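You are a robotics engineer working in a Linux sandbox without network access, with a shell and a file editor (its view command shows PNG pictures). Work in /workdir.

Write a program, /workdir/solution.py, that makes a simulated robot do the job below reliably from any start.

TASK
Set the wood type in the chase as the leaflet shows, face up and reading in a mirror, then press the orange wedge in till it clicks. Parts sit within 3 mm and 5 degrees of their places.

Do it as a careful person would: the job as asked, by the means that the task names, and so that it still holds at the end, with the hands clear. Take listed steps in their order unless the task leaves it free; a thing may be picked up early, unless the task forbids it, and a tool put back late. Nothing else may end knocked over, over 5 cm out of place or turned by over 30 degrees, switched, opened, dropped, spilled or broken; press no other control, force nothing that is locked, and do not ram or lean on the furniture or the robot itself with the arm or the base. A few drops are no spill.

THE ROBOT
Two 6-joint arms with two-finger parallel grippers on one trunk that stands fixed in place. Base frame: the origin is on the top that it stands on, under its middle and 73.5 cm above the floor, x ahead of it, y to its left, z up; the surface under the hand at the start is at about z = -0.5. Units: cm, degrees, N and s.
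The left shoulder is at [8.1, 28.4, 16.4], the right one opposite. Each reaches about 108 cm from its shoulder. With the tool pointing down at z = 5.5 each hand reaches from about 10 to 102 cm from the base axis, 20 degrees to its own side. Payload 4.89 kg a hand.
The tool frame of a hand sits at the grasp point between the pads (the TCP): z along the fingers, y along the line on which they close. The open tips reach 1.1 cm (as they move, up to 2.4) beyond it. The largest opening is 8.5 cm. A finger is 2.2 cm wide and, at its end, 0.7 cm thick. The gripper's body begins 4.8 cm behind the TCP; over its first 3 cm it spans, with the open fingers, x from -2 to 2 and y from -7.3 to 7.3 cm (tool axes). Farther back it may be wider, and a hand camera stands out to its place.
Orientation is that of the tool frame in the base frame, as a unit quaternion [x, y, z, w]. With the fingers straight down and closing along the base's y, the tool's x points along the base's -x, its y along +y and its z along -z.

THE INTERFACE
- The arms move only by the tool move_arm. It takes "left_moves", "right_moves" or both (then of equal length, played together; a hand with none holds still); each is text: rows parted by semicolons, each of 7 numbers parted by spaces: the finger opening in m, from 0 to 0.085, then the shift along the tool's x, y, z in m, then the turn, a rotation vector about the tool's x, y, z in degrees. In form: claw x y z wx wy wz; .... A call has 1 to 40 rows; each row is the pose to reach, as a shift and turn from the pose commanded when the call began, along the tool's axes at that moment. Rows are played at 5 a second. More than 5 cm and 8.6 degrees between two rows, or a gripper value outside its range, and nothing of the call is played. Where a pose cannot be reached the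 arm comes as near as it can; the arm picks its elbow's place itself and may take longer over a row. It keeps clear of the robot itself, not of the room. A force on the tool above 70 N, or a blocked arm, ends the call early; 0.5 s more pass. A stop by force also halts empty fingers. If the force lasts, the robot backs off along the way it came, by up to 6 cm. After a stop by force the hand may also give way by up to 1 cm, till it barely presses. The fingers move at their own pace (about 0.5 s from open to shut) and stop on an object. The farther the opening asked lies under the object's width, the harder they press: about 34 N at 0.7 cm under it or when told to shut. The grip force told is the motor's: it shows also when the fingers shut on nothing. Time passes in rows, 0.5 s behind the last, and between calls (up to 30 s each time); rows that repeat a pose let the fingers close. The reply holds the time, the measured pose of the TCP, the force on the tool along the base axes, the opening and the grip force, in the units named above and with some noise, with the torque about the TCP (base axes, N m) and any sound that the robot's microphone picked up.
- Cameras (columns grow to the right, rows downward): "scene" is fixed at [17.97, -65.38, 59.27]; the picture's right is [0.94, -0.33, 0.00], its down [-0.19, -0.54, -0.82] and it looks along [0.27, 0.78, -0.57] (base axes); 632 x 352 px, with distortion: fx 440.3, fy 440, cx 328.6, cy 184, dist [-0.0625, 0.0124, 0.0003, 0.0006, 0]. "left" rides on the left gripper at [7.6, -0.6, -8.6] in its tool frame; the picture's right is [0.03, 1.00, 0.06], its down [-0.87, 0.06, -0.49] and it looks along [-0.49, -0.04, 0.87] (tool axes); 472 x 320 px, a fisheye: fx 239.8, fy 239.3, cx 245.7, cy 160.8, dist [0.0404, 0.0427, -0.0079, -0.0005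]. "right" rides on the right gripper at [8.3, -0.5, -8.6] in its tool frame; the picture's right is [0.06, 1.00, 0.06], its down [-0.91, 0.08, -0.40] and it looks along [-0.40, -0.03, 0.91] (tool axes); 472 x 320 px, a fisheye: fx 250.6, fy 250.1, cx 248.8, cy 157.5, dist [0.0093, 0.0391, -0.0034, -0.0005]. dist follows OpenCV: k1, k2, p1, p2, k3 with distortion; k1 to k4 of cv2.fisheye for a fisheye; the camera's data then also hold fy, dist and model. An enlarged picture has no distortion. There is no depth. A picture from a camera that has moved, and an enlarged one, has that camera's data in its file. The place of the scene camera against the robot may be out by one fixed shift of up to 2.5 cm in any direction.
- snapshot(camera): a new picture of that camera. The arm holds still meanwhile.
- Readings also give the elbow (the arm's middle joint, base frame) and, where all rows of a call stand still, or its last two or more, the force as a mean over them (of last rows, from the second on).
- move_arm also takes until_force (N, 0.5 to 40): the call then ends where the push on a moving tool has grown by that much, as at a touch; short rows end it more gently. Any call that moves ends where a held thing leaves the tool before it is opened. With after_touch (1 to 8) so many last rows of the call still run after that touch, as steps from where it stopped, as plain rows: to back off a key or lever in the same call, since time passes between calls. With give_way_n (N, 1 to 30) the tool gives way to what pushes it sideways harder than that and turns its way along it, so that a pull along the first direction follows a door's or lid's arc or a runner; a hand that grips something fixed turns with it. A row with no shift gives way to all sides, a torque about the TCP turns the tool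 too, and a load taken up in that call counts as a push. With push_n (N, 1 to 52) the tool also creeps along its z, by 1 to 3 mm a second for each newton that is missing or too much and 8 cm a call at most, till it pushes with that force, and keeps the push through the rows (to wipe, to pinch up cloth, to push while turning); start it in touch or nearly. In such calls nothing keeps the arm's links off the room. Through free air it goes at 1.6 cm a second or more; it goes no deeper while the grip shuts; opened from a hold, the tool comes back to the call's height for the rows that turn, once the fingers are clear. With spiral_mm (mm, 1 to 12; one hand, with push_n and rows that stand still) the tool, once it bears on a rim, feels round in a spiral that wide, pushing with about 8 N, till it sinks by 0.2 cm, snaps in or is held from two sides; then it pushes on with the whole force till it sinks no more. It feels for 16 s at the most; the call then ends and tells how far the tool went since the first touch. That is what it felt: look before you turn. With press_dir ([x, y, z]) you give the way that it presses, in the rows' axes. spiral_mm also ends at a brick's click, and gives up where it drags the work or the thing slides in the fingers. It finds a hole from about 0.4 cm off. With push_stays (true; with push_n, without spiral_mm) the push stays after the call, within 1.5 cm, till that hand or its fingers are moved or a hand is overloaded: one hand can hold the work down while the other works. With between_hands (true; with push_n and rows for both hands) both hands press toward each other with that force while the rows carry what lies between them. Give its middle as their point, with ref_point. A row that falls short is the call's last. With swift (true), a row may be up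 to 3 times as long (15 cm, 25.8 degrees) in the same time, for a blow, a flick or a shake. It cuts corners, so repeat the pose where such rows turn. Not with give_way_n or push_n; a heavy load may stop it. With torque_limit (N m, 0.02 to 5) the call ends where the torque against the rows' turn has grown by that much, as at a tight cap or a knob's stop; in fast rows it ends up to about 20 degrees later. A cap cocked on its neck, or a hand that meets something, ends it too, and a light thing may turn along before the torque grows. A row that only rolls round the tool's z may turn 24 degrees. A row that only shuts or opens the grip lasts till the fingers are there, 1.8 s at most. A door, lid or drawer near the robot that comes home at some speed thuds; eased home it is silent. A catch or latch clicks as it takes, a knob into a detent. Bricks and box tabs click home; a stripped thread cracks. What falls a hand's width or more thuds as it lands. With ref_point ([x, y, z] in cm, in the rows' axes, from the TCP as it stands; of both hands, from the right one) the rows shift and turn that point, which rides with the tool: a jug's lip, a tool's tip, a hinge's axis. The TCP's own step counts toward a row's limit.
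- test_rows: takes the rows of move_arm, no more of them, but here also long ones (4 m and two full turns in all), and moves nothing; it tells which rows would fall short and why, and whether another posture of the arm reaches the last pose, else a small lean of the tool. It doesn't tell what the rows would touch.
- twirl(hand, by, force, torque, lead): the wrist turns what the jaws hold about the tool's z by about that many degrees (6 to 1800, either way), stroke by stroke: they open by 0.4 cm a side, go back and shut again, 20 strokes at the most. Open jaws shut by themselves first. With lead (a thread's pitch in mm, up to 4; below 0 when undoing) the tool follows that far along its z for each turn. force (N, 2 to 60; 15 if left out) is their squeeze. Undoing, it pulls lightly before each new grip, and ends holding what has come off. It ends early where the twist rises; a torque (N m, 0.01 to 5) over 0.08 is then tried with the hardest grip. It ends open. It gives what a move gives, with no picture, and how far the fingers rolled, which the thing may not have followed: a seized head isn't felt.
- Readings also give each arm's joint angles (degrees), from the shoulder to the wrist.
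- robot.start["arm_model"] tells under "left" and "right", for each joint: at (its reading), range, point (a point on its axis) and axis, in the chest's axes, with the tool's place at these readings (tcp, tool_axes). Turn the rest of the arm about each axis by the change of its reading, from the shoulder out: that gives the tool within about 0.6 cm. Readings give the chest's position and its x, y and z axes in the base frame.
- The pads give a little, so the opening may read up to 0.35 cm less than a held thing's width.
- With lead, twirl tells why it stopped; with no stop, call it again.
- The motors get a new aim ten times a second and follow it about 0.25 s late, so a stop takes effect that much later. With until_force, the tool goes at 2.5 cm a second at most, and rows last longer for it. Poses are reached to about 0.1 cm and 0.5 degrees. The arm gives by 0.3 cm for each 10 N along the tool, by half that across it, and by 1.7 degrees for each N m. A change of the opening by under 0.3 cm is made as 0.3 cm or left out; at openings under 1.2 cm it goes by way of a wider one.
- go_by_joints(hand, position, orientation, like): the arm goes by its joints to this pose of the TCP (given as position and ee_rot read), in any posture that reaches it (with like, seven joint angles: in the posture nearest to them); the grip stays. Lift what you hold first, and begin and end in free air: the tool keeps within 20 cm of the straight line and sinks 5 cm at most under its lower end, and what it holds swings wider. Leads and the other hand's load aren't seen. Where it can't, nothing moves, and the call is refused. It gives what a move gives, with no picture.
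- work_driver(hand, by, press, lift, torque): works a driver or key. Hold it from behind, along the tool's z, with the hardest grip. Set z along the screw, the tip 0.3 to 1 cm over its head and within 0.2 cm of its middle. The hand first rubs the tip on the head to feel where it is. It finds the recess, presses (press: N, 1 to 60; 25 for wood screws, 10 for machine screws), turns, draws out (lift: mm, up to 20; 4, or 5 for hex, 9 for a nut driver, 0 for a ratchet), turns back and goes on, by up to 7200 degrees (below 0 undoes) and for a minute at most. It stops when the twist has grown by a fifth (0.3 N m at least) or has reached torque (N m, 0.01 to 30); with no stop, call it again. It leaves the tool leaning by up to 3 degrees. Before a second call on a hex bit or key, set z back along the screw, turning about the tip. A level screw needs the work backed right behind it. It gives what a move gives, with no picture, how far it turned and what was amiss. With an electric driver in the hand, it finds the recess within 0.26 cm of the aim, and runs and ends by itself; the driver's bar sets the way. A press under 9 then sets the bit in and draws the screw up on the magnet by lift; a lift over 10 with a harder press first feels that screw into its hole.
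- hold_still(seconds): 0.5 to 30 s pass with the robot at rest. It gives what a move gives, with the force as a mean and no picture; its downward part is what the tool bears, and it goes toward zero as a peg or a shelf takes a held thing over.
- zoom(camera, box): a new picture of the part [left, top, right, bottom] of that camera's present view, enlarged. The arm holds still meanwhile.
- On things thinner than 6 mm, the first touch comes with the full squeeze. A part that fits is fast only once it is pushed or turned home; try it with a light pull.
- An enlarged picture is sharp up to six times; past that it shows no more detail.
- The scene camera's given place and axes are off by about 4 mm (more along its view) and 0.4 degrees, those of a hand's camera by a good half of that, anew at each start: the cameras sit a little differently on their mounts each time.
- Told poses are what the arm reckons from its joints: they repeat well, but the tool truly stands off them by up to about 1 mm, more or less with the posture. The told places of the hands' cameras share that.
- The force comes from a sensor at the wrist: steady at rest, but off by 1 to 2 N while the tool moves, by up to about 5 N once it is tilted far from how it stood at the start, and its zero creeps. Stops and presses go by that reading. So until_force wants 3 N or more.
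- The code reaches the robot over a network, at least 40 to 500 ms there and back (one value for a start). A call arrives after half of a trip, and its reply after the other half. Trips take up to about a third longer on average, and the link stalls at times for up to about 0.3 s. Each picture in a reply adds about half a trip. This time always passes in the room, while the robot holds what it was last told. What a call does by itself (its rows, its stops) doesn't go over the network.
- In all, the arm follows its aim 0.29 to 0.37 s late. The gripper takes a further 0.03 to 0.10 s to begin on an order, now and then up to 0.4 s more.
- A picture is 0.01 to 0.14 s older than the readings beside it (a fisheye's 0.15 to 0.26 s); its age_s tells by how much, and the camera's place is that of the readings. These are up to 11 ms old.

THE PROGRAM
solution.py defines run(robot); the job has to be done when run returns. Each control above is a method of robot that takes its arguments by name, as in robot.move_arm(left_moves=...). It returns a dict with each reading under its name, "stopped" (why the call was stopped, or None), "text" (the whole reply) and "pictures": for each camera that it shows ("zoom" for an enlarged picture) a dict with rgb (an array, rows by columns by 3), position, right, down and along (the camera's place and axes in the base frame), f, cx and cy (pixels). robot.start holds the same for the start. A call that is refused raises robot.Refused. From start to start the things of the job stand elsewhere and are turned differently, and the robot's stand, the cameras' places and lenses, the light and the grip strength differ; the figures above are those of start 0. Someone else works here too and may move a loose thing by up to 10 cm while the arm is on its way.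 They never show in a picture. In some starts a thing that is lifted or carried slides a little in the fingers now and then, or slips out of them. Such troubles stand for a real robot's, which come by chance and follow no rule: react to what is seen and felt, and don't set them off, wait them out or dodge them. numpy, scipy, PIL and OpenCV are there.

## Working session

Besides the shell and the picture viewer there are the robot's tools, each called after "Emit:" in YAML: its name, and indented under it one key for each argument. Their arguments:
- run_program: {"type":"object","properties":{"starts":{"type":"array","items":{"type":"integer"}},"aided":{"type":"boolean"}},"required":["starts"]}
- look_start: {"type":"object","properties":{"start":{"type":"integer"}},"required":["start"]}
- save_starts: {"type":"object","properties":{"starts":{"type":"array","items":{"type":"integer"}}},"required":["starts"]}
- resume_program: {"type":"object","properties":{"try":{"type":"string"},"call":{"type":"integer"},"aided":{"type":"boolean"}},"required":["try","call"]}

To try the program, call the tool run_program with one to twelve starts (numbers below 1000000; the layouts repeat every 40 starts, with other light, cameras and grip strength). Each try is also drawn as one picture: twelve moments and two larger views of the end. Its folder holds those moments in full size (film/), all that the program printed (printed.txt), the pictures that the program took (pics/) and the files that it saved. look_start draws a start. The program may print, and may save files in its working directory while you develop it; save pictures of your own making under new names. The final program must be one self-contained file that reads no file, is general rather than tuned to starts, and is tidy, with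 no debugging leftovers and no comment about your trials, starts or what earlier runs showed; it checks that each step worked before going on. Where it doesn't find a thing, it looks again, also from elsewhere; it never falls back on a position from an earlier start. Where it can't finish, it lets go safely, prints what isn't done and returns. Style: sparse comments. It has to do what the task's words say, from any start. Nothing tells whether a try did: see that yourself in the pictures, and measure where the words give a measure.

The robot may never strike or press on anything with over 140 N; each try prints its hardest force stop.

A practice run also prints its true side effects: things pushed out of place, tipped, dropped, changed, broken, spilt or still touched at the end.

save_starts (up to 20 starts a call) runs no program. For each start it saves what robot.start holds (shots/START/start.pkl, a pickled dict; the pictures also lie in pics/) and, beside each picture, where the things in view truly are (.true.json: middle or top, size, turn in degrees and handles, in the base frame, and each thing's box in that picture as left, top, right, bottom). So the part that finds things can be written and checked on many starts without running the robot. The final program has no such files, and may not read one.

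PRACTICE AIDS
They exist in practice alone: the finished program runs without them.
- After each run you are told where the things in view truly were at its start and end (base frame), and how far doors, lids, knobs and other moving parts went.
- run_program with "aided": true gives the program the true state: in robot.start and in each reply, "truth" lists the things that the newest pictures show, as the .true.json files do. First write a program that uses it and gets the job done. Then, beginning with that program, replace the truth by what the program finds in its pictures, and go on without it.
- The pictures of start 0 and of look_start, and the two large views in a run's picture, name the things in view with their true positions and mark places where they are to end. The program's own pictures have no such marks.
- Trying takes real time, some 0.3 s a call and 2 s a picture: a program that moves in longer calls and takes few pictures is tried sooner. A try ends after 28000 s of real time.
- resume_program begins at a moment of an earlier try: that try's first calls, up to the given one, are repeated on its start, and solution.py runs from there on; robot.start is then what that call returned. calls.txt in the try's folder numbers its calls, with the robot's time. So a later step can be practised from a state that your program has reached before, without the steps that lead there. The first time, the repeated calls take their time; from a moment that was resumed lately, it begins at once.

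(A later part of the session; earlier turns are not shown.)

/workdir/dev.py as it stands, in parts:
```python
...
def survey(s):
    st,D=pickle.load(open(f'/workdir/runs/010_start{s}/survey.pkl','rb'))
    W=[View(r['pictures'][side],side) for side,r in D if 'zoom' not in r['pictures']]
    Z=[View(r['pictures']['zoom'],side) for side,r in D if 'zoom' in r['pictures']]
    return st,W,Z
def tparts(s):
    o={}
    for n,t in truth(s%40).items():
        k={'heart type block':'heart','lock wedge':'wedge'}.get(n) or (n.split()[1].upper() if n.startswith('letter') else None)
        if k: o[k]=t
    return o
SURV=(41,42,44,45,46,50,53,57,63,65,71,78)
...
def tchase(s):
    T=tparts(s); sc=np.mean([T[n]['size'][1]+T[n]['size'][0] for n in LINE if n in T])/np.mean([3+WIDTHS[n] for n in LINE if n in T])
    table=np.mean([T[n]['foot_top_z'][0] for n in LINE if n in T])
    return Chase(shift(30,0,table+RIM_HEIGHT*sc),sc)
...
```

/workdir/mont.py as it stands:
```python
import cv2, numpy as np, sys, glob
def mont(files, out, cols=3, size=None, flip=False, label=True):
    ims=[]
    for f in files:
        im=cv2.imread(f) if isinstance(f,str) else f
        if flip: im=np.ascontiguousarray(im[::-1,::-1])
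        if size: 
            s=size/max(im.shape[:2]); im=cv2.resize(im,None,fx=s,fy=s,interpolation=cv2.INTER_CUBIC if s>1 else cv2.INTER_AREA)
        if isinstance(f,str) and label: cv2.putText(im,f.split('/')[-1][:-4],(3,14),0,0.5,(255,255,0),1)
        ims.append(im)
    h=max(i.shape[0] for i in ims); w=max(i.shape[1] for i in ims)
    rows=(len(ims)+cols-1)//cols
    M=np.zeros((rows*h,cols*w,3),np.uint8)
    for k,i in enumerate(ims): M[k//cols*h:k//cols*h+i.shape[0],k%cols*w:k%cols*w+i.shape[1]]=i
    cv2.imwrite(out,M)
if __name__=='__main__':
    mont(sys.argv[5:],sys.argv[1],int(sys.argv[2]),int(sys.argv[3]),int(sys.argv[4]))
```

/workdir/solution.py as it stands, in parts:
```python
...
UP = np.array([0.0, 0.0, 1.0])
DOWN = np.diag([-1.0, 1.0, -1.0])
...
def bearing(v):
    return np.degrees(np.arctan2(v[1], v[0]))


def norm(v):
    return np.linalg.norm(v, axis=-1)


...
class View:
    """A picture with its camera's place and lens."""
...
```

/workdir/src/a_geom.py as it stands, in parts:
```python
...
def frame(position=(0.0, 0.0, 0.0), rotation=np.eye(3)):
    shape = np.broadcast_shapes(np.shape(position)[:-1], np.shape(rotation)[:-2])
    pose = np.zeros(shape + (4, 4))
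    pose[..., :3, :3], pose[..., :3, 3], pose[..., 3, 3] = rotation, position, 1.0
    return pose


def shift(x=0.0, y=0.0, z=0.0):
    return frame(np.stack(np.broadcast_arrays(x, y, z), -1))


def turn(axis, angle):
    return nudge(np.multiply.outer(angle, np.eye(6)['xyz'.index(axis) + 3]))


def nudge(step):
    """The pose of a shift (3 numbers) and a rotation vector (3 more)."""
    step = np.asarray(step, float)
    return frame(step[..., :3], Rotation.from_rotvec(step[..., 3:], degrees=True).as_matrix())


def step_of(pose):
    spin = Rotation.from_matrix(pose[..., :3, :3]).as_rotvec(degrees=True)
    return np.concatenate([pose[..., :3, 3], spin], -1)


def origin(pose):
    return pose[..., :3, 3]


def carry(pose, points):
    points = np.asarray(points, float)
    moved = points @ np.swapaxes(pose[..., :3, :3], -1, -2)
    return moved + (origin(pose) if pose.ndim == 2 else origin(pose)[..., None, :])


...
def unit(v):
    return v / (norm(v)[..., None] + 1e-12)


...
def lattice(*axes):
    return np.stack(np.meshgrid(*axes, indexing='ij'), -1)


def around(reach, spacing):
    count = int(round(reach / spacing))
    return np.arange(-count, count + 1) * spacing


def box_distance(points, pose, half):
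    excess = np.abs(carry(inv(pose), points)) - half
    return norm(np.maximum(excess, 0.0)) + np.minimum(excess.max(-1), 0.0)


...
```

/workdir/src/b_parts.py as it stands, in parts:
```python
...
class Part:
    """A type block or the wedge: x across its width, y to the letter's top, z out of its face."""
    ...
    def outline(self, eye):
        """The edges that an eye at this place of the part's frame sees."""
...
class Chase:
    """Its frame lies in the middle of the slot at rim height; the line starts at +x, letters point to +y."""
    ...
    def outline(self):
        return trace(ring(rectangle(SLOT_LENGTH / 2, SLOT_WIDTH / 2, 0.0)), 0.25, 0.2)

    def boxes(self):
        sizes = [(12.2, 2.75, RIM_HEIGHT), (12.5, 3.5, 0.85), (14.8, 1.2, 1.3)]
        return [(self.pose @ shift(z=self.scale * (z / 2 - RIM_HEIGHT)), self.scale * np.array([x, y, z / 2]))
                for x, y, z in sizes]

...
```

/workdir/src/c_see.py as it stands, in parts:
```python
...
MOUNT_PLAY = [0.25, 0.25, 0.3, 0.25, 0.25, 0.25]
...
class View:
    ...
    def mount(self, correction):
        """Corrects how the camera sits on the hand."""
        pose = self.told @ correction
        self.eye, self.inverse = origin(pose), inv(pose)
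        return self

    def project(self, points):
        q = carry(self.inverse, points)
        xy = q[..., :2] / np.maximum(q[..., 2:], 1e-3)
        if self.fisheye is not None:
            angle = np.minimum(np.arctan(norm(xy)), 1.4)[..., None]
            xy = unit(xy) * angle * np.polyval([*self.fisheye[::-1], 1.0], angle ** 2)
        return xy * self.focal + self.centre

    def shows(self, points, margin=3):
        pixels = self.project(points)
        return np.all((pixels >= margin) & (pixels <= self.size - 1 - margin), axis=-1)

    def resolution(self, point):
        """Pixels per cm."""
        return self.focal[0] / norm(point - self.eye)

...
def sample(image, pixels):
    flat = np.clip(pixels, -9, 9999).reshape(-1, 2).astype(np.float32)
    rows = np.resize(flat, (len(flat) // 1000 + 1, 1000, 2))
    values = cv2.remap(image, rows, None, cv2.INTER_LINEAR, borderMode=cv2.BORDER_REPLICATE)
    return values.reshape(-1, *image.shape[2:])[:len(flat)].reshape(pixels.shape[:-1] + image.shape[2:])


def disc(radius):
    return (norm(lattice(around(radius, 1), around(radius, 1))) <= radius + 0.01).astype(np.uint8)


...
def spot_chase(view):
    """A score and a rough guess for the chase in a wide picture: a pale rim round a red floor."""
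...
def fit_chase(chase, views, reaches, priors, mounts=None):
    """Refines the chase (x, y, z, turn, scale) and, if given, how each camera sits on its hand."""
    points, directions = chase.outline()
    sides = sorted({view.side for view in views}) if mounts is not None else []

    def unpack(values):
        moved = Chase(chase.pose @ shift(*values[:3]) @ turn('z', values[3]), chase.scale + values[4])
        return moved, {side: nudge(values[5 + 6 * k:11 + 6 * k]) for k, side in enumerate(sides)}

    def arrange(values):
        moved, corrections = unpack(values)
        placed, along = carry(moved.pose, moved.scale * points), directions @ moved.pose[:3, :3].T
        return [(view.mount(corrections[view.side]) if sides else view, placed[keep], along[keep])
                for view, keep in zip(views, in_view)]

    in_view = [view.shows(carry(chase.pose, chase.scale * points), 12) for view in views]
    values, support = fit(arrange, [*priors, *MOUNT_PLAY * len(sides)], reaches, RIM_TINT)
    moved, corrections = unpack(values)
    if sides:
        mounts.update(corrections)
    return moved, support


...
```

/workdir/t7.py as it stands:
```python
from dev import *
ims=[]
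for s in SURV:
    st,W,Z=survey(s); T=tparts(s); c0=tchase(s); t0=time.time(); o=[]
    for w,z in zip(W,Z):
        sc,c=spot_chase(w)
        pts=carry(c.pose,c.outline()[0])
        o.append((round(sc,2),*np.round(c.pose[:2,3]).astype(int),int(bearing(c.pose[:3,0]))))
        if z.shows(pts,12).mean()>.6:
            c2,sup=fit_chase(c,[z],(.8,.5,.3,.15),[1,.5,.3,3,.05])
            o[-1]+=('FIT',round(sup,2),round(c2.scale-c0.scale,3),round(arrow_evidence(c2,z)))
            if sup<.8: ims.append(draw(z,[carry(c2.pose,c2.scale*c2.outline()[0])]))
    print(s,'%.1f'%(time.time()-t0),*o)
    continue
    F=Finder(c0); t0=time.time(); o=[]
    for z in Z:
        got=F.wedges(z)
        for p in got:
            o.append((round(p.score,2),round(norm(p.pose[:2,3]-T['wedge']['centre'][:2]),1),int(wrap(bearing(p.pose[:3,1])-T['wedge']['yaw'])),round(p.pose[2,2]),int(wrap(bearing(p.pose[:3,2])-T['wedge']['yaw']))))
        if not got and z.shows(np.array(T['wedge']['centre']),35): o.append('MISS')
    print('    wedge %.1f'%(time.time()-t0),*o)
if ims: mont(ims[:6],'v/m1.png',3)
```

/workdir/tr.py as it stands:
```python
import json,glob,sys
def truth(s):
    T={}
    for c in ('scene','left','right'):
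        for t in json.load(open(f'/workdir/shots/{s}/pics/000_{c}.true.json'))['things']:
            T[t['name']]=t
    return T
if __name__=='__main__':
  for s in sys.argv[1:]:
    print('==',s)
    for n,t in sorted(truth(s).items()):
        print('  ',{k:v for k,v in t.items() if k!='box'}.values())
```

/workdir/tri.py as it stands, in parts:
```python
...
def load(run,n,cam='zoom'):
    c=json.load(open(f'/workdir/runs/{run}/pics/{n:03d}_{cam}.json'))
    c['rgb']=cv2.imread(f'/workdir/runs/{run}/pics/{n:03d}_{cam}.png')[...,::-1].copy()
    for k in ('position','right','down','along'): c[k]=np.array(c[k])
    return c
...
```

```bash
cd /workdir && python3 - <<'E'
s=open('src/c_see.py').read()
s=s.replace('''    """Refines the chase (x, y, z, turn, scale) and, if given, how each camera sits on its hand."""
    points, directions = chase.outline()
''','''    """Refines the chase (x, y, z, turn, scale) and, if given, how each camera sits on its hand."""
    points, directions = chase.outline()
    inward = np.cross(UP, directions)
''')
s=s.replace("values[5 + 6 * k:11 + 6 * k]","values[6 + 6 * k:12 + 6 * k]")
s=s.replace('''        placed, along = carry(moved.pose, moved.scale * points), directions @ moved.pose[:3, :3].T
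        return [(view.mount(corrections[view.side]) if sides else view, placed[keep], along[keep])
                for view, keep in zip(views, in_view)]
''','''        items = []
        for view, keep in zip(views, in_view):
            bloom = values[5] / view.resolution(origin(chase.pose))
            placed = carry(moved.pose, moved.scale * points[keep] + bloom * inward[keep])
            items.append((view.mount(corrections[view.side]) if sides else view, placed,
                          directions[keep] @ moved.pose[:3, :3].T))
        return items
''')
s=s.replace("[*priors, *MOUNT_PLAY * len(sides)]","[*priors, 1.0, *MOUNT_PLAY * len(sides)]")
open('src/c_see.py','w').write(s)
E
cat > src/d_room.py <<'E'


# ---------------------------------------------------------------- the room

def shows_table(view, points):
    """Where a wide picture shows the green top; the grey fingers serve as a white balance."""
    logs = view.logs()
    green = logs @ np.float32([-0.75, 1.0, -0.25])
    brightest = view.rgb.max(-1)
    fingers = (brightest > 15) & (brightest < 70) & (np.arange(len(green))[:, None] >= 0.75 * len(green))
    green -= np.median(green[fingers]) if fingers.sum() > 200 else 0.0
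    return (sample(green, view.project(points)) > 0.085) & view.shows(points) & (unit(view.eye - points)[..., 2] > 0.4)


class Room:
    """Walls and things on the table, taken to stand wherever no picture shows the bare top."""
    CORNER = np.array([-30.0, -100.0])

    def __init__(self, views, chase, parts, bases):
        self.table = chase.table
        self.cells = lattice(self.CORNER[0] + np.arange(130), self.CORNER[1] + np.arange(220), [self.table])[:, :, 0]
        x = self.cells[..., 0]
        bare = np.any([shows_table(view, self.cells) for view in views], axis=0)
        labels, _ = ndimage.label(ndimage.binary_opening(bare, disc(1.5)))
        bare &= ndimage.binary_dilation(labels == np.argmax(np.bincount(labels[labels > 0])), disc(2))
        self.walls = [self.wall(self.cells[bare & (x > 15)], facing) for facing in (0, 90)]
        for pose, half in chase.boxes() + [part.box() for part in parts]:
            bare |= box_distance(self.cells, pose, half) < 1.8
        self.open_top = ndimage.distance_transform_edt(bare & (x > 12))
        for base in bases:
            bare |= np.abs(self.cells - base)[..., :2].max(-1) < 11
        blocked = ~bare & (x > 8)
        tall = ndimage.binary_dilation(ndimage.binary_opening(blocked & (x > 30), disc(6)), disc(3)) & blocked
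        depth = np.cumsum(blocked, 0) - np.maximum.accumulate(np.cumsum(blocked, 0) * ~blocked, 0)
        self.heights = np.where(tall, np.minimum(1.5 + 1.9 * depth, 29),
                                np.minimum(1.0 + 1.9 * ndimage.distance_transform_edt(blocked), 8) * blocked)
        self.field = ndimage.distance_transform_edt(np.arange(1, 46) > self.heights[..., None])

    @staticmethod
    def wall(top, facing):
        """The side of the top's hull that faces this way, as a normal and a distance."""
        normals = turn('z', facing + around(24, 1))[:, :3, 0]
        limits = (top @ normals.T).max(0)
        best = np.argmin(limits - normals @ [38.0, 20.0, 0.0])
        return normals[best], limits[best] + 0.5

    def distance(self, points):
        """To the walls and to what stands on the table, but for the chase and the parts."""
        index = np.moveaxis(points - [*self.CORNER, self.table + 1], -1, 0)
        result = ndimage.map_coordinates(self.field, index, order=1, mode='nearest') - 0.3
        for normal, limit in self.walls:
            result = np.minimum(result, limit - points @ normal)
        return result
E
cat > t8.py <<'E'
from dev import *
def setup(s):
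    st,W,Z=survey(s); T=tparts(s); c0=tchase(s)
    c=max((spot_chase(w) for w in W[-2:]),key=lambda g:g[0])[1]
    c=Chase(shift(z=c0.pose[2,3]-c.pose[2,3])@c.pose,c0.scale)
    parts=[]
    for n,t in T.items():
        R=turn('z',t['yaw']) if n!='wedge' else turn('z',t['yaw']+180)@turn('y',90)
        parts.append(Part(n,c0.scale,shift(*t['centre'])@R))
    return st,W,c,parts
if __name__=='__main__':
  ims=[]
  for s in SURV:
    st,W,c,parts=setup(s); t0=time.time()
    r=Room(W,c,parts,[np.array([6,42,0]),np.array([6,-42,0])]); print(s,time.time()-t0,r.walls)
    im=cv2.applyColorMap((r.heights*8).astype(np.uint8),cv2.COLORMAP_JET)
    for n,l in r.walls: im[r.cells@n>l]//=2
    for pose,half in c.boxes()+[p.box() for p in parts]: im[box_distance(r.cells,pose,half)<.3]=255
    ims.append(cv2.resize(im[::-1,::-1][:110,10:190],None,fx=2.2,fy=2.2,interpolation=cv2.INTER_NEAREST))
  mont(ims,'v/m1.png',3)
E
python3 t7.py | cut -c1-200; python3 t8.py
```

```text
41 7.4 (0.56, 53, -14, 92) (0.57, 52, -14, 92) (0.53, 26, 6, 92) (0.51, 25, 7, 92, 'FIT', 1.0, 0.029, -11)
42 7.3 (0.87, 28, 7, 98) (0.87, 28, 7, 98) (0.89, 29, 8, 98) (0.81, 28, 8, 98, 'FIT', 1.0, -0.01, -48)
44 7.1 (0.81, 32, 19, 86) (0.81, 32, 20, 84) (0.83, 32, 18, 84) (0.74, 32, 19, 84)
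45 7.3 (0.79, 21, 8, 104) (0.84, 21, 8, 104) (0.85, 20, 8, 104) (0.83, 20, 8, 104, 'FIT', 1.0, -0.013, -91)
46 9.1 (0.76, 34, 39, 74) (0.74, 34, 39, 76, 'FIT', 1.0, -0.018, -102) (0.63, 34, 38, 74, 'FIT', 0.93, 0.006, 0) (0.54, 58, 35, 72) (0.74, 34, 38, 76)
50 7.2 (0.84, 27, 6, 88) (0.81, 27, 6, 88) (0.88, 27, 6, 88) (0.79, 27, 6, 88, 'FIT', 1.0, -0.007, -45)
53 7.3 (0.83, 29, 23, 96, 'FIT', 1.0, -0.014, 0) (0.82, 29, 23, 96, 'FIT', 1.0, -0.017, 0) (0.72, 29, 22, 96) (0.82, 29, 23, 96)
57 7.3 (0.89, 31, 1, 84) (0.85, 31, 1, 84) (0.85, 31, 1, 84, 'FIT', 1.0, -0.023, -129) (0.86, 31, 1, 84, 'FIT', 1.0, -0.015, -79)
63 7.1 (0.6, 26, 7, 102) (0.83, 26, 6, 102) (0.83, 26, 6, 102) (0.81, 26, 6, 102, 'FIT', 1.0, -0.032, -94)
65 7.0 (0.85, 22, 3, 92) (0.82, 22, 3, 92) (0.61, 21, 2, 92) (0.87, 21, 3, 92, 'FIT', 1.0, -0.016, -97)
71 9.1 (0.81, 39, 57, 80, 'FIT', 1.0, -0.036, 0) (0.81, 39, 56, 80) (0.81, 39, 56, 80) (0.52, 84, 52, 59) (0.84, 39, 55, 80)
78 9.1 (0.86, 36, 42, 78) (0.86, 36, 42, 76) (0.8, 36, 42, 78, 'FIT', 1.0, -0.032, -68) (0.56, 59, 35, 78) (0.83, 36, 41, 78)
41 0.17772793769836426 [(array([0.999, 0.035, 0.   ]), 70.20355107242356), (array([-0.035,  0.999,  0.   ]), 56.894190615495006)]
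42 0.15830302238464355 [(array([0.99 , 0.139, 0.   ]), 73.92973239262743), (array([-0.139,  0.99 ,  0.   ]), 55.740891095692255)]
44 0.13490843772888184 [(array([ 0.998, -0.07 ,  0.   ]), 75.03144165429241), (array([0.087, 0.996, 0.   ]), 74.79101633015526)]
45 0.19182491302490234 [(array([0.966, 0.259, 0.   ]), 66.58545507240633), (array([-0.259,  0.966,  0.   ]), 55.002969265508774)]
46 0.18079924583435059 [(array([ 0.966, -0.259,  0.   ]), 67.75943196105844), (array([0.259, 0.966, 0.   ]), 98.82136235052707)]
50 0.16682791709899902 [(array([ 1.   , -0.017,  0.   ]), 71.08778100804626), (array([0.017, 1.   , 0.   ]), 58.03234322347009)]
53 0.18499279022216797 [(array([0.995, 0.105, 0.   ]), 75.88661907605797), (array([-0.122,  0.993,  0.   ]), 70.15287417149811)]
57 0.15497803688049316 [(array([ 0.995, -0.105,  0.   ]), 75.03237343800997), (array([0.105, 0.995, 0.   ]), 56.13645742601279)]
63 0.16872096061706543 [(array([0.978, 0.208, 0.   ]), 71.45564580227614), (array([-0.208,  0.978,  0.   ]), 53.074327026205545)]
65 0.155806303024292 [(array([0.999, 0.035, 0.   ]), 66.27260252239438), (array([-0.035,  0.999,  0.   ]), 54.825609968051815)]
71 0.20501708984375 [(array([ 0.982, -0.191,  0.   ]), 72.64619830753625), (array([0.174, 0.985, 0.   ]), 114.73529511071732)]
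78 0.17035984992980957 [(array([ 0.974, -0.225,  0.   ]), 70.43094712230761), (array([0.225, 0.974, 0.   ]), 100.86638423345192)]
```

View /workdir/v/m1.png

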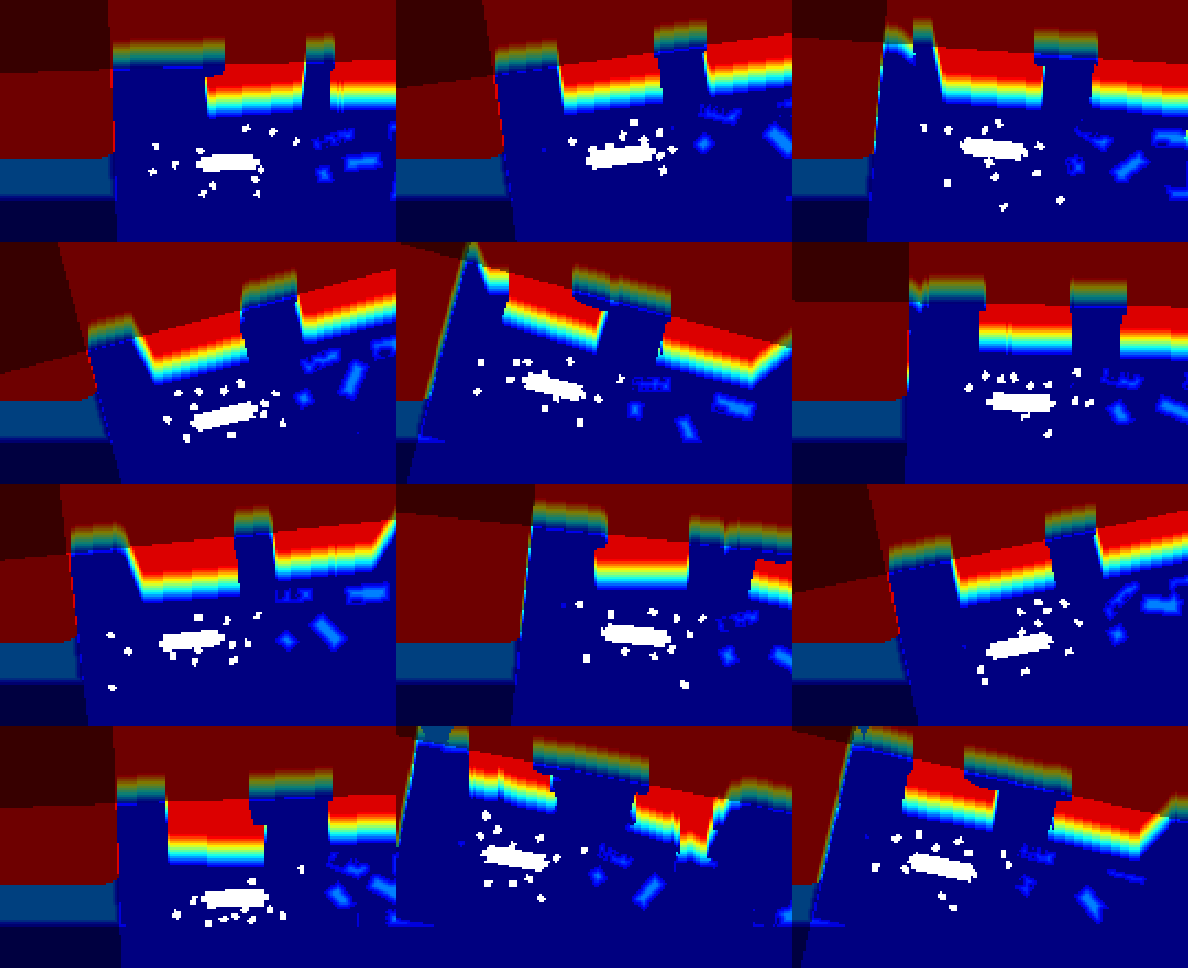

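```bash
cd /workdir && python3 - <<'E'
s=open('src/d_room.py').read()
a=s.index("    logs = view.logs()"); b=s.index("class Room")
s=s[:a]+'''    logs = view.logs()
    brightest = view.rgb.max(-1)
    fingers = (brightest > 15) & (brightest < 70) & (np.arange(len(logs))[:, None] >= 0.75 * len(logs))
    tone = sample(logs, view.project(points)) - (np.median(logs[fingers], 0) if fingers.sum() > 200 else 0.0)
    green = (tone @ [-0.75, 1.0, -0.25] > 0.085) & (tone @ [0.0, 1.0, -1.0] > -0.1)
    return green & view.shows(points) & (unit(view.eye - points)[..., 2] > 0.4)


'''+s[b:]
a=s.index("        blocked = ~bare & (x > 8)"); b=s.index("        self.field =")
s=s[:a]+'''        blocked = ~bare & (x > 8)
        tall = ndimage.binary_dilation(ndimage.binary_opening(blocked & (x > 30), disc(6)), disc(3)) & blocked
        depth = np.cumsum(blocked, 0) - np.maximum.accumulate(np.cumsum(blocked, 0) * ~blocked, 0)
        labels, _ = ndimage.label(ndimage.binary_closing(blocked, disc(2)) | blocked)
        low = np.where(np.bincount(labels.ravel())[labels] > 30, 7.5, 3.0) * (labels > 0)
        self.heights = np.where(tall, np.minimum(1.5 + 1.9 * depth, 29), np.where(x > 17, low, np.minimum(low, 3.0)))
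'''+s[b:]
open('src/d_room.py','w').write(s)
E
cat > src/e_arm.py <<'E'


# ---------------------------------------------------------------- the arms

def tip_depth(opening):
    """How far the fingertips reach beyond the tool's origin."""
    return np.sqrt(5.72 ** 2 - (opening / 2 - 0.57) ** 2) - 3.3


def hand_balls(opening):
    """The hand as balls (x, y, z, radius) in the tool frame."""
    inner, tip = opening / 2, tip_depth(opening)
    side = [(x, inner + 0.35, tip - back, 0.38) for x in (-0.8, 0.0, 0.8) for back in (0.33, 1.1)]
    side += [(0, inner + 0.8, tip - 2.4, 1.1), (0, inner + 1.2, tip - 4.4, 1.4), (0, 3.9 + 0.18 * opening, -6.0, 1.8)]
    body = [(0, 0, -8.2, 3.8), (0, 0, -12.5, 3.9), (0, 0, -17.0, 4.1), (8.1, 0, -10.2, 2.6), (4.8, 0, -11.0, 2.0),
            (-4.0, 0, -10.5, 2.3)]
    return np.array(side + [(x, -y, z, r) for x, y, z, r in side] + body)


def gaps(balls, others):
    """The least gap between two sets of balls, for each pose."""
    apart = norm(balls[..., :, None, :3] - others[..., None, :, :3])
    return (apart - balls[..., :, None, 3] - others[..., None, :, 3]).min((-1, -2))


def in_rows(start, goal, stride, spin=7.5):
    """Even steps along the straight line from one pose to another."""
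    step = step_of(inv(start) @ goal)
    count = int(max(norm(step[:3]) / stride, norm(step[3:]) / spin)) + 1
    return start @ nudge(np.arange(1, count + 1)[:, None] * step / count)


class Arm:
    UPPER, FOREARM, WRIST, HAND, OFFSET = 42.5, 39.2, 10.0, 24.2, 13.4

    def __init__(self, robot, side):
        self.robot, self.side = robot, side
        self.base = np.array(robot.start['arm_model'][side]['point'][0]) + robot.start['chest position']
        self.inward = -np.sign(self.base[1])
        self.opening = min(8.5, robot.start[side + '_width'])
        self.note(robot.start)
        self.lens = View(robot.start['pictures'][side], side)
        self.bracket = inv(self.pose) @ self.lens.told

    def note(self, reply):
        self.reply = reply
        self.pose = frame(self.reading('position'), Rotation.from_quat(self.reading('ee_rot')).as_matrix())

    def reading(self, name):
        return np.array(self.reply[f'{self.side}_{name}'], float)

    def heading(self, wrist):
        return bearing(wrist) - self.inward * np.degrees(np.arcsin(np.minimum(1, self.OFFSET / norm(wrist[..., :2]))))

    def posture(self, poses):
        """The wrist's place from the shoulder (3 numbers) and the hand's pitch, lean and roll against the arm."""
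        wrist = origin(poses) - self.HAND * poses[..., :3, 2] - self.base
        relative = (turn('z', -self.heading(wrist)) @ poses @ DOWN)[..., :3, :3]
        return np.concatenate([wrist, Rotation.from_matrix(relative).as_euler('YXZ', degrees=True)], -1)

    def poses(self, postures):
        wrist = postures[..., :3]
        relative = frame(rotation=Rotation.from_euler('YXZ', postures[..., 3:], degrees=True).as_matrix())
        return frame(wrist + self.base) @ turn('z', self.heading(wrist)) @ relative @ DOWN @ shift(z=self.HAND)

    def links(self, poses):
        """Balls for shoulder and upper arm, for the forearm and for the wrist, and which poses are in reach."""
        posture = self.posture(poses)
        swing = turn('z', self.heading(posture[:, :3]))
        ahead, inward, tool = swing[:, :3, 0], self.inward * swing[:, :3, 1], poses[:, :3, 2]
        link = unit(np.cross(tool, swing[:, :3, 1]))
        end = posture[:, :3] - self.WRIST * link - self.OFFSET * inward
        reach = norm(end)
        bend = np.arccos(np.clip((self.UPPER ** 2 + reach ** 2 - self.FOREARM ** 2) / (2 * self.UPPER * reach), -1, 1))
        rise = np.arctan2(end[:, 2], np.sum(end * ahead, -1)) + bend
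        elbow = self.UPPER * (np.cos(rise)[:, None] * ahead + np.sin(rise)[:, None] * UP)
        groups = (
            [(0 * elbow - 11 * UP, 7.3), (0 * elbow - 5 * UP, 6.0), (0 * elbow, 6.0), (7 * inward, 6.0), (15 * inward, 6.0)]
            + [(k * elbow + 13.8 * inward, 5.3) for k in np.linspace(0.14, 1, 7)] + [(elbow + 7 * inward, 5.8)],
            [(elbow + inward, 5.8)] + [(elbow + k * (end - elbow) + 0.7 * inward, 4.1) for k in np.linspace(0.14, 1, 7)],
            [(end + k * inward, 4.2) for k in (-1.5, 6.5, 13.4)] + [(posture[:, :3] - 5 * link, 4.1)]
            + [(posture[:, :3] + k * tool, 4.2) for k in (-2.0, 3.0)])
        balls = [np.stack([np.c_[centre + self.base, np.full(len(poses), radius)] for centre, radius in group], 1)
                 for group in groups]
        feasible = ((reach > 14) & (reach < self.UPPER + self.FOREARM - 1.5) & (norm(posture[:, :2]) > 19)
                    & (np.abs(posture[:, 5]) < 170) & (np.abs(posture[:, 4]) < 68))
        return balls, feasible

    def hand(self, poses, opening):
        balls = hand_balls(opening)
        return np.concatenate([carry(poses, balls[:, :3]), np.broadcast_to(balls[:, 3:], (len(poses), len(balls), 1))], -1)

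    def body(self, poses):
        return np.concatenate([*self.links(poses)[0], self.hand(poses, 8.5)], 1)

    def sweep(self, start, goal, bulge):
        """Rows from one pose to another: straight, or with a bulge, round the shoulder."""
        first, last = self.posture(start), self.posture(goal)
        share = np.linspace(0, 1, 200)[:, None]
        postures = first + share * (last - first)
        if bulge is not None:
            angle = np.radians(bearing(first) + share * (bearing(last) - bearing(first)))
            radius = norm(first[:2]) + share * (norm(last[:2]) - norm(first[:2])) + bulge * np.sin(np.pi * share)
            postures[:, :2] = radius * np.c_[np.cos(angle), np.sin(angle)]
        poses = self.poses(postures)
        steps = step_of(inv(poses[:-1]) @ poses[1:])
        effort = np.r_[0, np.cumsum(np.maximum(norm(steps[:, :3]) / 4.0, norm(steps[:, 3:]) / 7.5) + 1e-9)]
        marks = np.linspace(0, effort[-1], int(effort[-1]) + 2)[1:]
        return self.poses(np.transpose([np.interp(marks, effort, column) for column in postures.T]))

    def play(self, poses, opening=None, rest=2, **options):
        """Moves through the poses, rests at the last for some rows and returns why it stopped early, if it did."""
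        self.opening = self.opening if opening is None else opening
        poses = np.reshape(poses, (-1, 4, 4))
        poses = np.concatenate([poses] + [poses[-1:]] * rest)
        for chunk in np.array_split(poses, (len(poses) + 39) // 40):
            steps = step_of(inv(self.pose) @ chunk) / [100, 100, 100, 1, 1, 1]
            rows = ';'.join(' '.join(f'{value:.5f}' for value in (self.opening / 100, *step)) for step in steps)
            self.note(self.robot.move_arm(**{self.side + '_moves': rows}, **options))
            if self.reply['stopped']:
                break
        return self.reply['stopped']

    def line(self, goal, stride=3.0, **options):
        return self.play(in_rows(self.pose, goal, stride), **options)

    def grip(self, opening):
        self.play(self.pose, opening, rest=3)

    def snapshot(self):
        return View(self.robot.snapshot(camera=self.side)['pictures'][self.side], self.side)

    def zoom(self, box):
        box = [int(value) for value in box]
        return View(self.robot.zoom(camera=self.side, box=box)['pictures']['zoom'], self.side)

    def zoom_at(self, point, radius):
        self.lens.told = self.pose @ self.bracket
        self.lens.mount(np.eye(4))
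        half = np.clip(radius * self.lens.resolution(point), 40, 158)
        middle = np.clip(self.lens.project(point), half, self.lens.size - half)
        return self.zoom([*(middle - half), *(middle + half)])
E
cat > build.sh <<'E'
#!/bin/bash
cd /workdir; cat src/[a-e]_*.py ${@:-src/[f-z]_*.py} > solution.py; python3 -m py_compile solution.py && wc -l solution.py
E
chmod +x build.sh
cat > x1.py <<'E'

import pickle
def run(robot):
    R, L = Arm(robot, 'right'), Arm(robot, 'left')
    def go(a, T, **k):
        st = a.play(a.sweep(a.pose, T, None), **k)
        print(a.side, 'err', np.round(step_of(inv(T) @ a.pose), 3), st)
    for a in (R, L): go(a, shift(*a.pose[:2, 3], 37) @ DOWN)
    go(L, shift(40, 36, 50) @ DOWN)
    print('elbow', L.reading('elbow'), L.links(L.pose[None])[0][1][0, 0], R.reading('elbow'), R.links(R.pose[None])[0][1][0, 0])
    print('roll', L.posture(L.pose), L.reading('joint angles'), R.posture(R.pose), R.reading('joint angles'))
    go(R, shift(36, -10, 30) @ DOWN)
    T = shift(30, 0, 12) @ turn('z', -90) @ DOWN
    go(R, T)
    print('roll', R.posture(R.pose), R.reading('joint angles'))
    for k in range(3):
        R.play(R.pose, rest=1); print('still', np.round(step_of(inv(T) @ R.pose), 3))
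    for d in ([0,.03,0],[0,.05,0],[0,-.1,0],[.05,0,0],[0,0,.05],[0,0,0],[0,.3,0],[0,0,0],[0,0,4],[0,0,4],[2,0,0]):
        T = T @ shift(*d); R.line(T); print('step', d, np.round(step_of(inv(T) @ R.pose), 3))
    go(R, shift(30, -10, 20) @ DOWN)
    rng = np.random.default_rng(0); out = []
    for k in range(150):
        if k % 2: p = [rng.uniform(6, 30), rng.uniform(-45, -15), 3]
        else: p = [rng.uniform(3, 22), rng.uniform(-14, 25), 3]
        yaw = rng.uniform(-180, 180); tilt = rng.choice([0, 0, 20, -20, 40, -40])
        G = shift(*p) @ turn('z', yaw) @ turn('y', tilt) @ DOWN
        (up, fo, wr), ok = R.links(G[None]); hand = R.hand(G[None], 4.5)
        pole = np.array([[0, 0, z, 4.] for z in range(0, 80, 4)])
        ends = np.concatenate([wr, hand], 1)
        g = [gaps(ends, up)[0], gaps(hand, fo)[0], gaps(np.concatenate([up, fo, wr, hand], 1), pole)[0], gaps(np.concatenate([up, fo, wr, hand], 1), L.body(L.pose[None]))[0]]
        if min(g) < -5 or min(g) > 7 or abs(R.posture(G)[5]) > 170 or norm(R.posture(G)[:2]) < 15: continue
        path = np.concatenate([R.sweep(R.pose, shift(z=0) @ G, 8.0)])
        path = path[np.unique(np.linspace(0, len(path) - 1, 10).astype(int))]
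        steps = step_of(inv(R.pose) @ path) / [100, 100, 100, 1, 1, 1]
        rows = ';'.join(' '.join(f'{v:.5f}' for v in (.045, *st)) for st in steps)
        try: t = robot.test_rows(right_moves=rows)['text']
        except Exception as e: t = str(e)
        out.append((np.round(g, 1), bool(ok[0]), np.round(p), round(yaw), tilt, np.round(R.posture(G)), len(path), t))
    pickle.dump(out, open('out.pkl', 'wb'))
E
./build.sh x1.py
```

```text
783 solution.py
```

Emit:
run_program:
  starts: [0]

```text
start 0: the program ran to its end; ended at 51 s after 104 calls; force stops 0; side effects: none; picture: runs/011_start0/film.png
truly, at the start (base frame, cm): letter t type block middle [18.0, 9.9, 0.7], turned 50.0 degrees; letter h type block middle [20.0, 1.0, 0.7], turned -100.0 degrees; letter a type block middle [30.5, 28.2, 0.7], turned -50.0 degrees; letter n type block middle [34.4, -16.6, 0.7], turned 19.0 degrees; letter k type block middle [36.4, -5.6, 0.7], turned 14.0 degrees; heart type block middle [28.3, -15.8, 0.7], turned 62.0 degrees; letter y type block middle [26.9, 21.3, 0.7], turned -56.0 degrees; letter o type block middle [19.5, 22.8, 0.7], turned -113.0 degrees; letter u type block middle [45.3, -16.1, 0.7], turned 36.0 degrees; lock wedge middle [43.6, 14.4, 0.3], turned -39.0 degrees; type leaflet middle [61.7, 0.0, 11.8], turned -87.0 degrees; letter l type block middle [41.3, -27.3, 0.6], turned -107.0 degrees; letter e type block middle [40.3, 30.1, 0.7], turned -54.0 degrees; yellow ribbon spool middle [35.2, -33.7, 3.5], turned 119.0 degrees; blue ribbon spool middle [37.8, -38.3, 3.3], turned -61.0 degrees; spool rest middle [38.0, -38.6, 0.5], turned -61.0 degrees
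truly, at the end (base frame, cm): letter t type block middle [18.0, 9.9, 0.7], turned 50.0 degrees; letter h type block middle [20.0, 1.0, 0.7], turned -100.0 degrees; letter a type block middle [30.5, 28.2, 0.7], turned -50.0 degrees; letter n type block middle [34.4, -16.6, 0.7], turned 19.0 degrees; letter k type block middle [36.4, -5.6, 0.7], turned 14.0 degrees; heart type block middle [28.3, -15.8, 0.7], turned 62.0 degrees; letter y type block middle [26.9, 21.3, 0.7], turned -56.0 degrees; letter o type block middle [19.5, 22.8, 0.7], turned -113.0 degrees; letter u type block middle [45.3, -16.1, 0.7], turned 36.0 degrees; lock wedge middle [43.6, 14.4, 0.3], turned -39.0 degrees; letter l type block middle [41.3, -27.3, 0.6], turned -107.0 degrees; yellow ribbon spool middle [35.2, -33.7, 3.5], turned 119.0 degrees; dispenser cheek middle [20.4, -37.4, 3.5], turned -17.0 degrees; blue ribbon spool middle [37.8, -38.3, 3.3], turned -61.0 degrees; dispenser cheek middle [25.7, -39.1, 3.5], turned -17.0 degrees; type leaflet middle [61.7, 0.0, 11.8], turned -87.0 degrees
right err [ 0.     0.03  -0.03   0.    -0.115  0.   ] None
left err [ 0.02  0.   -0.01  0.    0.    0.  ] None
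left err [ 0.05  -0.05   0.05  -0.115 -0.115  0.   ] None
elbow [-6.9  38.38 56.7 ] [-6.84157922 38.09617619 56.7164082   5.8       ] [ 18.79 -37.51  56.7 ] [ 18.68097054 -37.20236985  56.67294707   5.8       ]
roll [ 33.9016001   -6.1083999   57.7699032   -0.13694754   0.08664756
 -12.67826774] [-12.7 -18.3   0.   82.   63.8  90.1 -12.7] [ 5.61016000e+01  3.05400000e+01  4.48499516e+01 -1.09899349e-01
 -3.24553711e-02 -1.64528546e+01] [16.5 18.6  0.  64.8 83.5 90.  16.4]
right err [ 0.     0.    -0.05  -0.229  0.344  0.115] None
right err [-0.1    0.07   0.02  -0.162 -0.    -0.162] None
roll [ 2.40015420e+01  4.18899032e+01  1.97999032e+01 -1.16604650e-01
 -1.12577395e-01 -1.33912187e+02] [ 44.    5.8   0.  119.2 125.1  90.1 133.8]
still [-0.11   0.07   0.02   0.     0.    -0.324]
still [-0.11   0.07   0.02   0.     0.    -0.324]
still [-0.11   0.07   0.02   0.     0.    -0.324]
step [0, 0.03, 0] [ 0.01  -0.02   0.05   0.     0.     0.162]
step [0, 0.05, 0] [ 0.01  -0.07   0.05   0.     0.     0.162]
step [0, -0.1, 0] [ 0.03   0.04  -0.05  -0.162 -0.    -0.324]
step [0.05, 0, 0] [-0.03   0.04   0.03  -0.162 -0.     0.162]
step [0, 0, 0.05] [-0.02  -0.06  -0.02  -0.162 -0.     0.162]
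step [0, 0, 0] [-0.01   0.02  -0.03   0.162 -0.486 -0.324]
step [0, 0.3, 0] [ 0.01  -0.03  -0.02   0.405  0.081  0.162]
step [0, 0, 0] [-0.02   0.05   0.07  -0.243  0.405  0.162]
step [0, 0, 4] [ 0.01  -0.06  -0.03  -0.162 -0.    -0.324]
step [0, 0, 4] [-0.05   0.01  -0.01   0.081 -0.243  0.162]
step [2, 0, 0] [ 0.05   0.02  -0.     0.081 -0.243  0.162]
right err [-0.03  -0.09   0.05  -0.229  0.115 -0.115] None
```

```bash
cd /workdir && python3 - <<'E'
import pickle,re,numpy as np
O=pickle.load(open('runs/011_start0/out.pkl','rb'))
print(len(O)); print(set(re.sub(r'[-\d.]+','#',o[-1])[:260] for o in O).__len__())
n=0
for g,ok,p,yaw,tilt,post,N,t in sorted(O,key=lambda o:min(o[0])):
    good='every row' in t
    print(g,int(ok),p[:2],yaw,tilt,int(np.hypot(*post[:2])),'OK' if good else t[:(330 if n<2 else 110)].replace('\n',' ')); n+=not good
E
```

```text
84
15
[-4.9  6.5 10.8 32.5] 0 [  9. -43.] -155 -40 18 right hand would fall short: row 9, 10 (row 9: the arm would meet the robot's body; short by 4.6 cm and 12.0 degrees; no clear posture reaches the last pose from here)
[29.2  8.4  2.8 -4.4] 1 [ 5. 14.] -79 -40 72 right hand would fall short: row 6, 7, 8, 9, 10 (row 6: the arm would meet the other arm; short by 1.0 cm and 2.0 degrees; no clear posture reaches the last pose from here; it does with the tool turned by [24.0, -12.0, 14.0] degrees about the base axes)
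[29.2  9.5  5.2 -4.4] 1 [14. 24.] 121 0 66 right hand would fall short: row 9, 10 (row 9: the arm would meet the other arm; short by 4.3 cm and 12.0 degr
[26.   9.5 -4.3  4.2] 1 [ 5. 12.] 53 0 54 OK
[29.2 11.2  6.7 -4.3] 1 [15. 22.] -21 20 63 right hand would fall short: row 10 (row 10: the arm would meet the other arm; short by 6.8 cm and 7.0 degrees
[-4.3  9.5 17.4 42.6] 0 [ 15. -28.] 10 0 16 right hand would fall short: row 8, 9 (row 8: the arm would meet the robot's body; short by 3.8 cm and 5.0 deg
[23.5  4.3 -4.1 11.4] 1 [11.  5.] 172 40 50 right hand would fall short: row 9, 10 (row 9: the arm would meet the robot's body; short by 2.2 cm and 12.0 d
[-4.   4.  16.1 42.2] 0 [ 13. -37.] 131 40 17 right hand would fall short: row 9, 10 (row 9: the arm would meet the robot's body; short by 0.8 cm and 2.0 de
[-3.9  9.3 17.8 42.4] 0 [ 26. -30.] -9 -20 17 right hand would fall short: row 7, 8, 9 (row 7: the arm would meet the robot's body; short by 2.5 cm and 3.0 
[25.3  9.5 -3.9  5.2] 1 [ 7. 11.] 104 0 53 OK
[20.5  9.2 -3.3  8.2] 1 [10. 11.] 63 -20 45 right hand would fall short: row 10 (row 10: the arm would meet the robot's body; short by 0.3 cm and 0.0 degr
[13.4  6.  -3.1 20.2] 1 [ 9. -2.] 16 -40 36 right hand would fall short: row 7, 8, 9 (row 7: the arm would meet the robot's body; short by 0.7 cm and 1.0 
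[-2.5  8.3  8.3 32.3] 0 [ 14. -40.] 137 -40 20 right hand would fall short: row 9, 10 (row 9: the arm would meet the robot's body; short by 3.7 cm and 260.0 
[-2.3 10.7 17.4 41.2] 0 [  9. -23.] 154 -40 20 right hand would fall short: row 10 (row 10: the arm would meet the robot's body; short by 5.4 cm and 22.0 deg
[-2.2  9.5 -0.3 23.2] 0 [ 24. -42.] -27 0 18 right hand would fall short: row 10 (row 10: the arm would meet the robot's body; short by 6.0 cm and 12.0 deg
[23.7  7.6 -2.2  9.9] 1 [17.  6.] -13 -20 50 OK
[29.2  9.5  6.5 -2.1] 1 [16. 22.] 116 0 64 right hand would fall short: row 10 (row 10: the arm would meet the other arm; short by 4.3 cm and 13.0 degree
[28.9  2.8 -2.   4.6] 1 [ 8. 13.] 160 40 62 right hand would fall short: row 7, 8, 9, 10 (row 7: the arm would meet the other arm; short by 0.6 cm and 2.0
[-1.9  7.8 18.4 39.6] 1 [  7. -35.] -126 -40 22 right hand would fall short: row 10 (row 10: the arm would meet the robot's body; short by 4.2 cm and 12.0 deg
[29.2  8.2  5.3 -1.8] 1 [18. 17.] -64 -20 67 right hand would fall short: row 9, 10 (row 9: the arm would meet the other arm; short by 1.8 cm and 4.0 degre
[-1.6 10.  15.4 38.6] 1 [  9. -23.] 9 20 22 right hand would fall short: row 9 (row 9: the arm would meet the robot's body; short by 2.9 cm and 3.0 degree
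[-1.6  4.9 14.9 37. ] 1 [  9. -36.] 78 40 23 right hand would fall short: row 10 (row 10: the arm would meet the robot's body; short by 4.1 cm and 4.0 degr
[-1.4  8.9 17.5 42.6] 0 [ 13. -32.] -170 -20 18 right hand would fall short: row 10 (row 10: the arm would meet the robot's body; short by 3.9 cm and 19.0 deg
[-1.3  9.5 13.5 38.7] 0 [ 20. -33.] 177 0 16 right hand would fall short: row 9, 10 (row 9: the arm would meet the robot's body; short by 3.3 cm and 16.0 d
[-1.2  2.9 13.3 40.4] 0 [  8. -33.] 134 40 21 right hand would fall short: row 10 (row 10: the arm would meet the robot's body; short by 5.3 cm and 9.0 degr
[21.9  9.5 -1.1 12.1] 1 [9. 5.] 140 0 47 right hand would fall short: row 10 (row 10: the arm would meet the robot's body; short by 0.8 cm and 3.0 degr
[18.6  9.9 -1.1  8.3] 1 [11. 15.] 76 -40 42 OK
[-0.8  9.5 17.8 39.7] 0 [ 11. -24.] 70 0 18 right hand would fall short: row 10 (row 10: the arm would meet the robot's body; short by 5.1 cm and 0.0 degr
[24.4  9.5 -0.7  6.7] 1 [11.  9.] -136 0 51 right hand would fall short: row 9, 10 (row 9: joint 6 at its end (1 is at the shoulder); short by 0.7 cm and 
[23.4  9.  -0.6 10.1] 1 [ 8. -8.] 76 40 49 right hand would fall short: row 10 (row 10: the arm would meet the robot's body; short by 2.0 cm and 4.0 degr
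[28.7  9.5  4.9 -0.3] 1 [13. 18.] 55 0 60 right hand would fall short: row 10 (row 10: the arm would meet the other arm; short by 7.9 cm and 10.0 degree
[-0.   9.5  5.3 29.6] 0 [ 27. -43.] -43 0 21 right hand would fall short: row 10 (row 10: the arm would meet the robot's body; short by 3.6 cm and 7.0 degr
[ 0.2 10.6 10.3 31.7] 0 [ 14. -12.] 76 -20 22 right hand would fall short: row 10 (row 10: the arm would meet the robot's body; short by 3.1 cm and 4.0 degr
[22.6  9.5  0.4  9.7] 1 [12.  6.] 104 0 48 OK
[20.  10.4  0.5  2.3] 1 [12. 17.] -97 40 44 OK
[ 0.5  9.5 11.1 33.5] 0 [ 22. -35.] 76 0 17 right hand would fall short: row 10 (row 10: the arm would meet the robot's body; short by 6.0 cm and 0.0 degr
[ 0.5  9.5 12.7 37.7] 0 [ 10. -25.] -49 0 17 right hand would fall short: row 8, 9, 10 (row 8: the arm would meet the robot's body; short by 0.9 cm and 2.0
[28.9  9.5  8.1  0.6] 1 [20. 18.] -7 0 61 OK
[21.6  8.8  0.6 14.8] 1 [10. -5.] 90 20 45 OK
[ 1.   9.5 17.7 42.4] 0 [ 20. -29.] 62 0 19 right hand would fall short: row 10 (row 10: the arm would meet the robot's body; short by 4.6 cm and 0.0 degr
[ 1.1  5.8  9.7 36.7] 0 [  6. -19.] -168 40 24 right hand would fall short: row 10 (row 10: the arm would meet the robot's body; short by 3.3 cm and 175.0 de
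[ 1.2  9.5 17.6 42.5] 0 [ 20. -28.] 111 0 19 right hand would fall short: row 10 (row 10: the arm would meet the robot's body; short by 4.3 cm and 4.0 degr
[ 1.3  8.3  7.1 32.8] 0 [  8. -16.] 26 -20 23 right hand would fall short: row 10 (row 10: the arm would meet the robot's body; short by 2.8 cm and 2.0 degr
[28.7  9.5  7.1  1.6] 1 [16. 18.] 173 0 60 OK
[27.3 11.2  1.7  2.2] 1 [ 3. 16.] 172 -20 57 right hand would fall short: row 9, 10 (row 9: the arm would meet the other arm; short by 4.0 cm and 15.0 degr
[11.7  9.5  1.8 24.2] 1 [ 13. -10.] -33 0 32 OK
[23.3 11.1  2.   2. ] 1 [12. 22.] 96 -40 48 OK
[27.5  9.5  2.8  2. ] 1 [13. 15.] 149 0 57 OK
[29.2  9.4  3.   2.3] 1 [16. 11.] 68 40 69 OK
[ 2.4  9.5 15.9 38.6] 0 [ 26. -34.] -63 0 21 right hand would fall short: row 10 (row 10: the arm would meet the robot's body; short by 2.6 cm and 7.0 degr
[20.7  9.5  2.4 13.8] 1 [13.  3.] -165 0 45 right hand would fall short: row 10 (row 10: joint 6 at its end (1 is at the shoulder); short by 0.8 cm and 53
[18.6  9.5  2.5 14.8] 1 [14. -1.] -39 0 41 OK
[ 3.9  9.8  3.  24.2] 1 [14. -2.] 62 -40 26 OK
[ 7.   3.  10.9 30.7] 1 [ 18. -29.] 103 40 29 OK
[28.6  9.5  8.7  3. ] 1 [22. 16.] -5 0 60 OK
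[ 3.1  9.5 10.7 34.6] 0 [ 29. -40.] 127 0 23 right hand would fall short: row 10 (row 10: the arm would meet the robot's body; short by 1.9 cm and 3.0 degr
[ 3.3  5.9 18.1 39.3] 1 [ 19. -37.] -93 -40 24 right hand would fall short: row 10 (row 10: the arm would meet the robot's body; short by 1.7 cm and 4.0 degr
[11.2 10.3  3.3 27.6] 1 [  4. -13.] 29 20 33 OK
[ 3.4  7.6 16.  40.1] 0 [ 27. -42.] 75 20 24 right hand would fall short: row 10 (row 10: the arm would meet the robot's body; short by 1.7 cm and 2.0 degr
[15.2 11.1  3.6 19.4] 1 [14. -3.] -31 20 38 OK
[26.8  7.9  3.6  5.9] 1 [20.  6.] -56 -20 55 OK
[ 3.6  9.5 10.7 35. ] 1 [ 29. -42.] -17 0 23 right hand would fall short: row 10 (row 10: the arm would meet the robot's body; short by 1.4 cm and 2.0 degr
[ 4.   9.5 16.1 39.3] 1 [ 29. -34.] -142 0 24 right hand would fall short: row 10 (row 10: the arm would meet the robot's body; short by 0.7 cm and 3.0 degr
[ 4.  11.  15.  39.5] 1 [ 25. -31.] 113 -40 25 OK
[24.   9.5  4.1 10.9] 1 [17.  7.] 157 0 50 OK
[17.   4.4 11.  23.3] 1 [ 22. -20.] 93 40 41 OK
[ 4.5  9.5 17.5 41.1] 1 [ 28. -32.] 98 0 24 OK
[15.   9.5  4.6 20.6] 1 [13. -5.] 100 0 37 OK
[24.6  9.5  4.7 10. ] 1 [18.  8.] -146 0 51 right hand would fall short: row 9, 10 (row 9: joint 6 at its end (1 is at the shoulder); short by 0.6 cm and 
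[ 4.7 10.7 13.9 37.1] 1 [ 26. -29.] 113 -20 23 OK
[ 4.8  9.5 17.6 42.5] 1 [ 27. -28.] -6 0 25 OK
[ 5.  11.  17.6 41.2] 1 [ 27. -24.] -74 20 25 OK
[ 6.4 11.   5.1 21.8] 1 [13. -7.] -73 20 28 OK
[ 5.7  9.5 13.8 33.7] 1 [ 16. -18.] -164 0 26 right hand would fall short: row 10 (row 10: joint 6 at its end (1 is at the shoulder); short by 0.4 cm and 26
[ 5.7  9.5 13.4 33.8] 1 [ 15. -18.] 22 0 25 OK
[16.7  9.5  5.9 19.9] 1 [15. -3.] -165 0 40 right hand would fall short: row 10 (row 10: joint 6 at its end (1 is at the shoulder); short by 0.6 cm and 46
[ 5.9  6.2  6.4 30.5] 1 [ 15. -28.] -64 -40 28 OK
[20.5 11.   6.4  6. ] 1 [19. 17.] -94 40 44 OK
[13.6 12.1  6.1 24.7] 1 [11. -6.] 158 -40 35 OK
[ 6.3  8.3 17.5 42.5] 1 [ 24. -32.] 32 20 29 OK
[21.2  9.5  6.4 14.8] 1 [19.  2.] 119 0 45 OK
[17.2 12.5  6.5 14. ] 1 [13.  9.] 125 -40 41 OK
[20.8  9.5  6.6 11.1] 1 [19.  2.] -74 0 45 OK
[26.1  9.5  6.7  8.3] 1 [20. 11.] -1 0 54 OK
```

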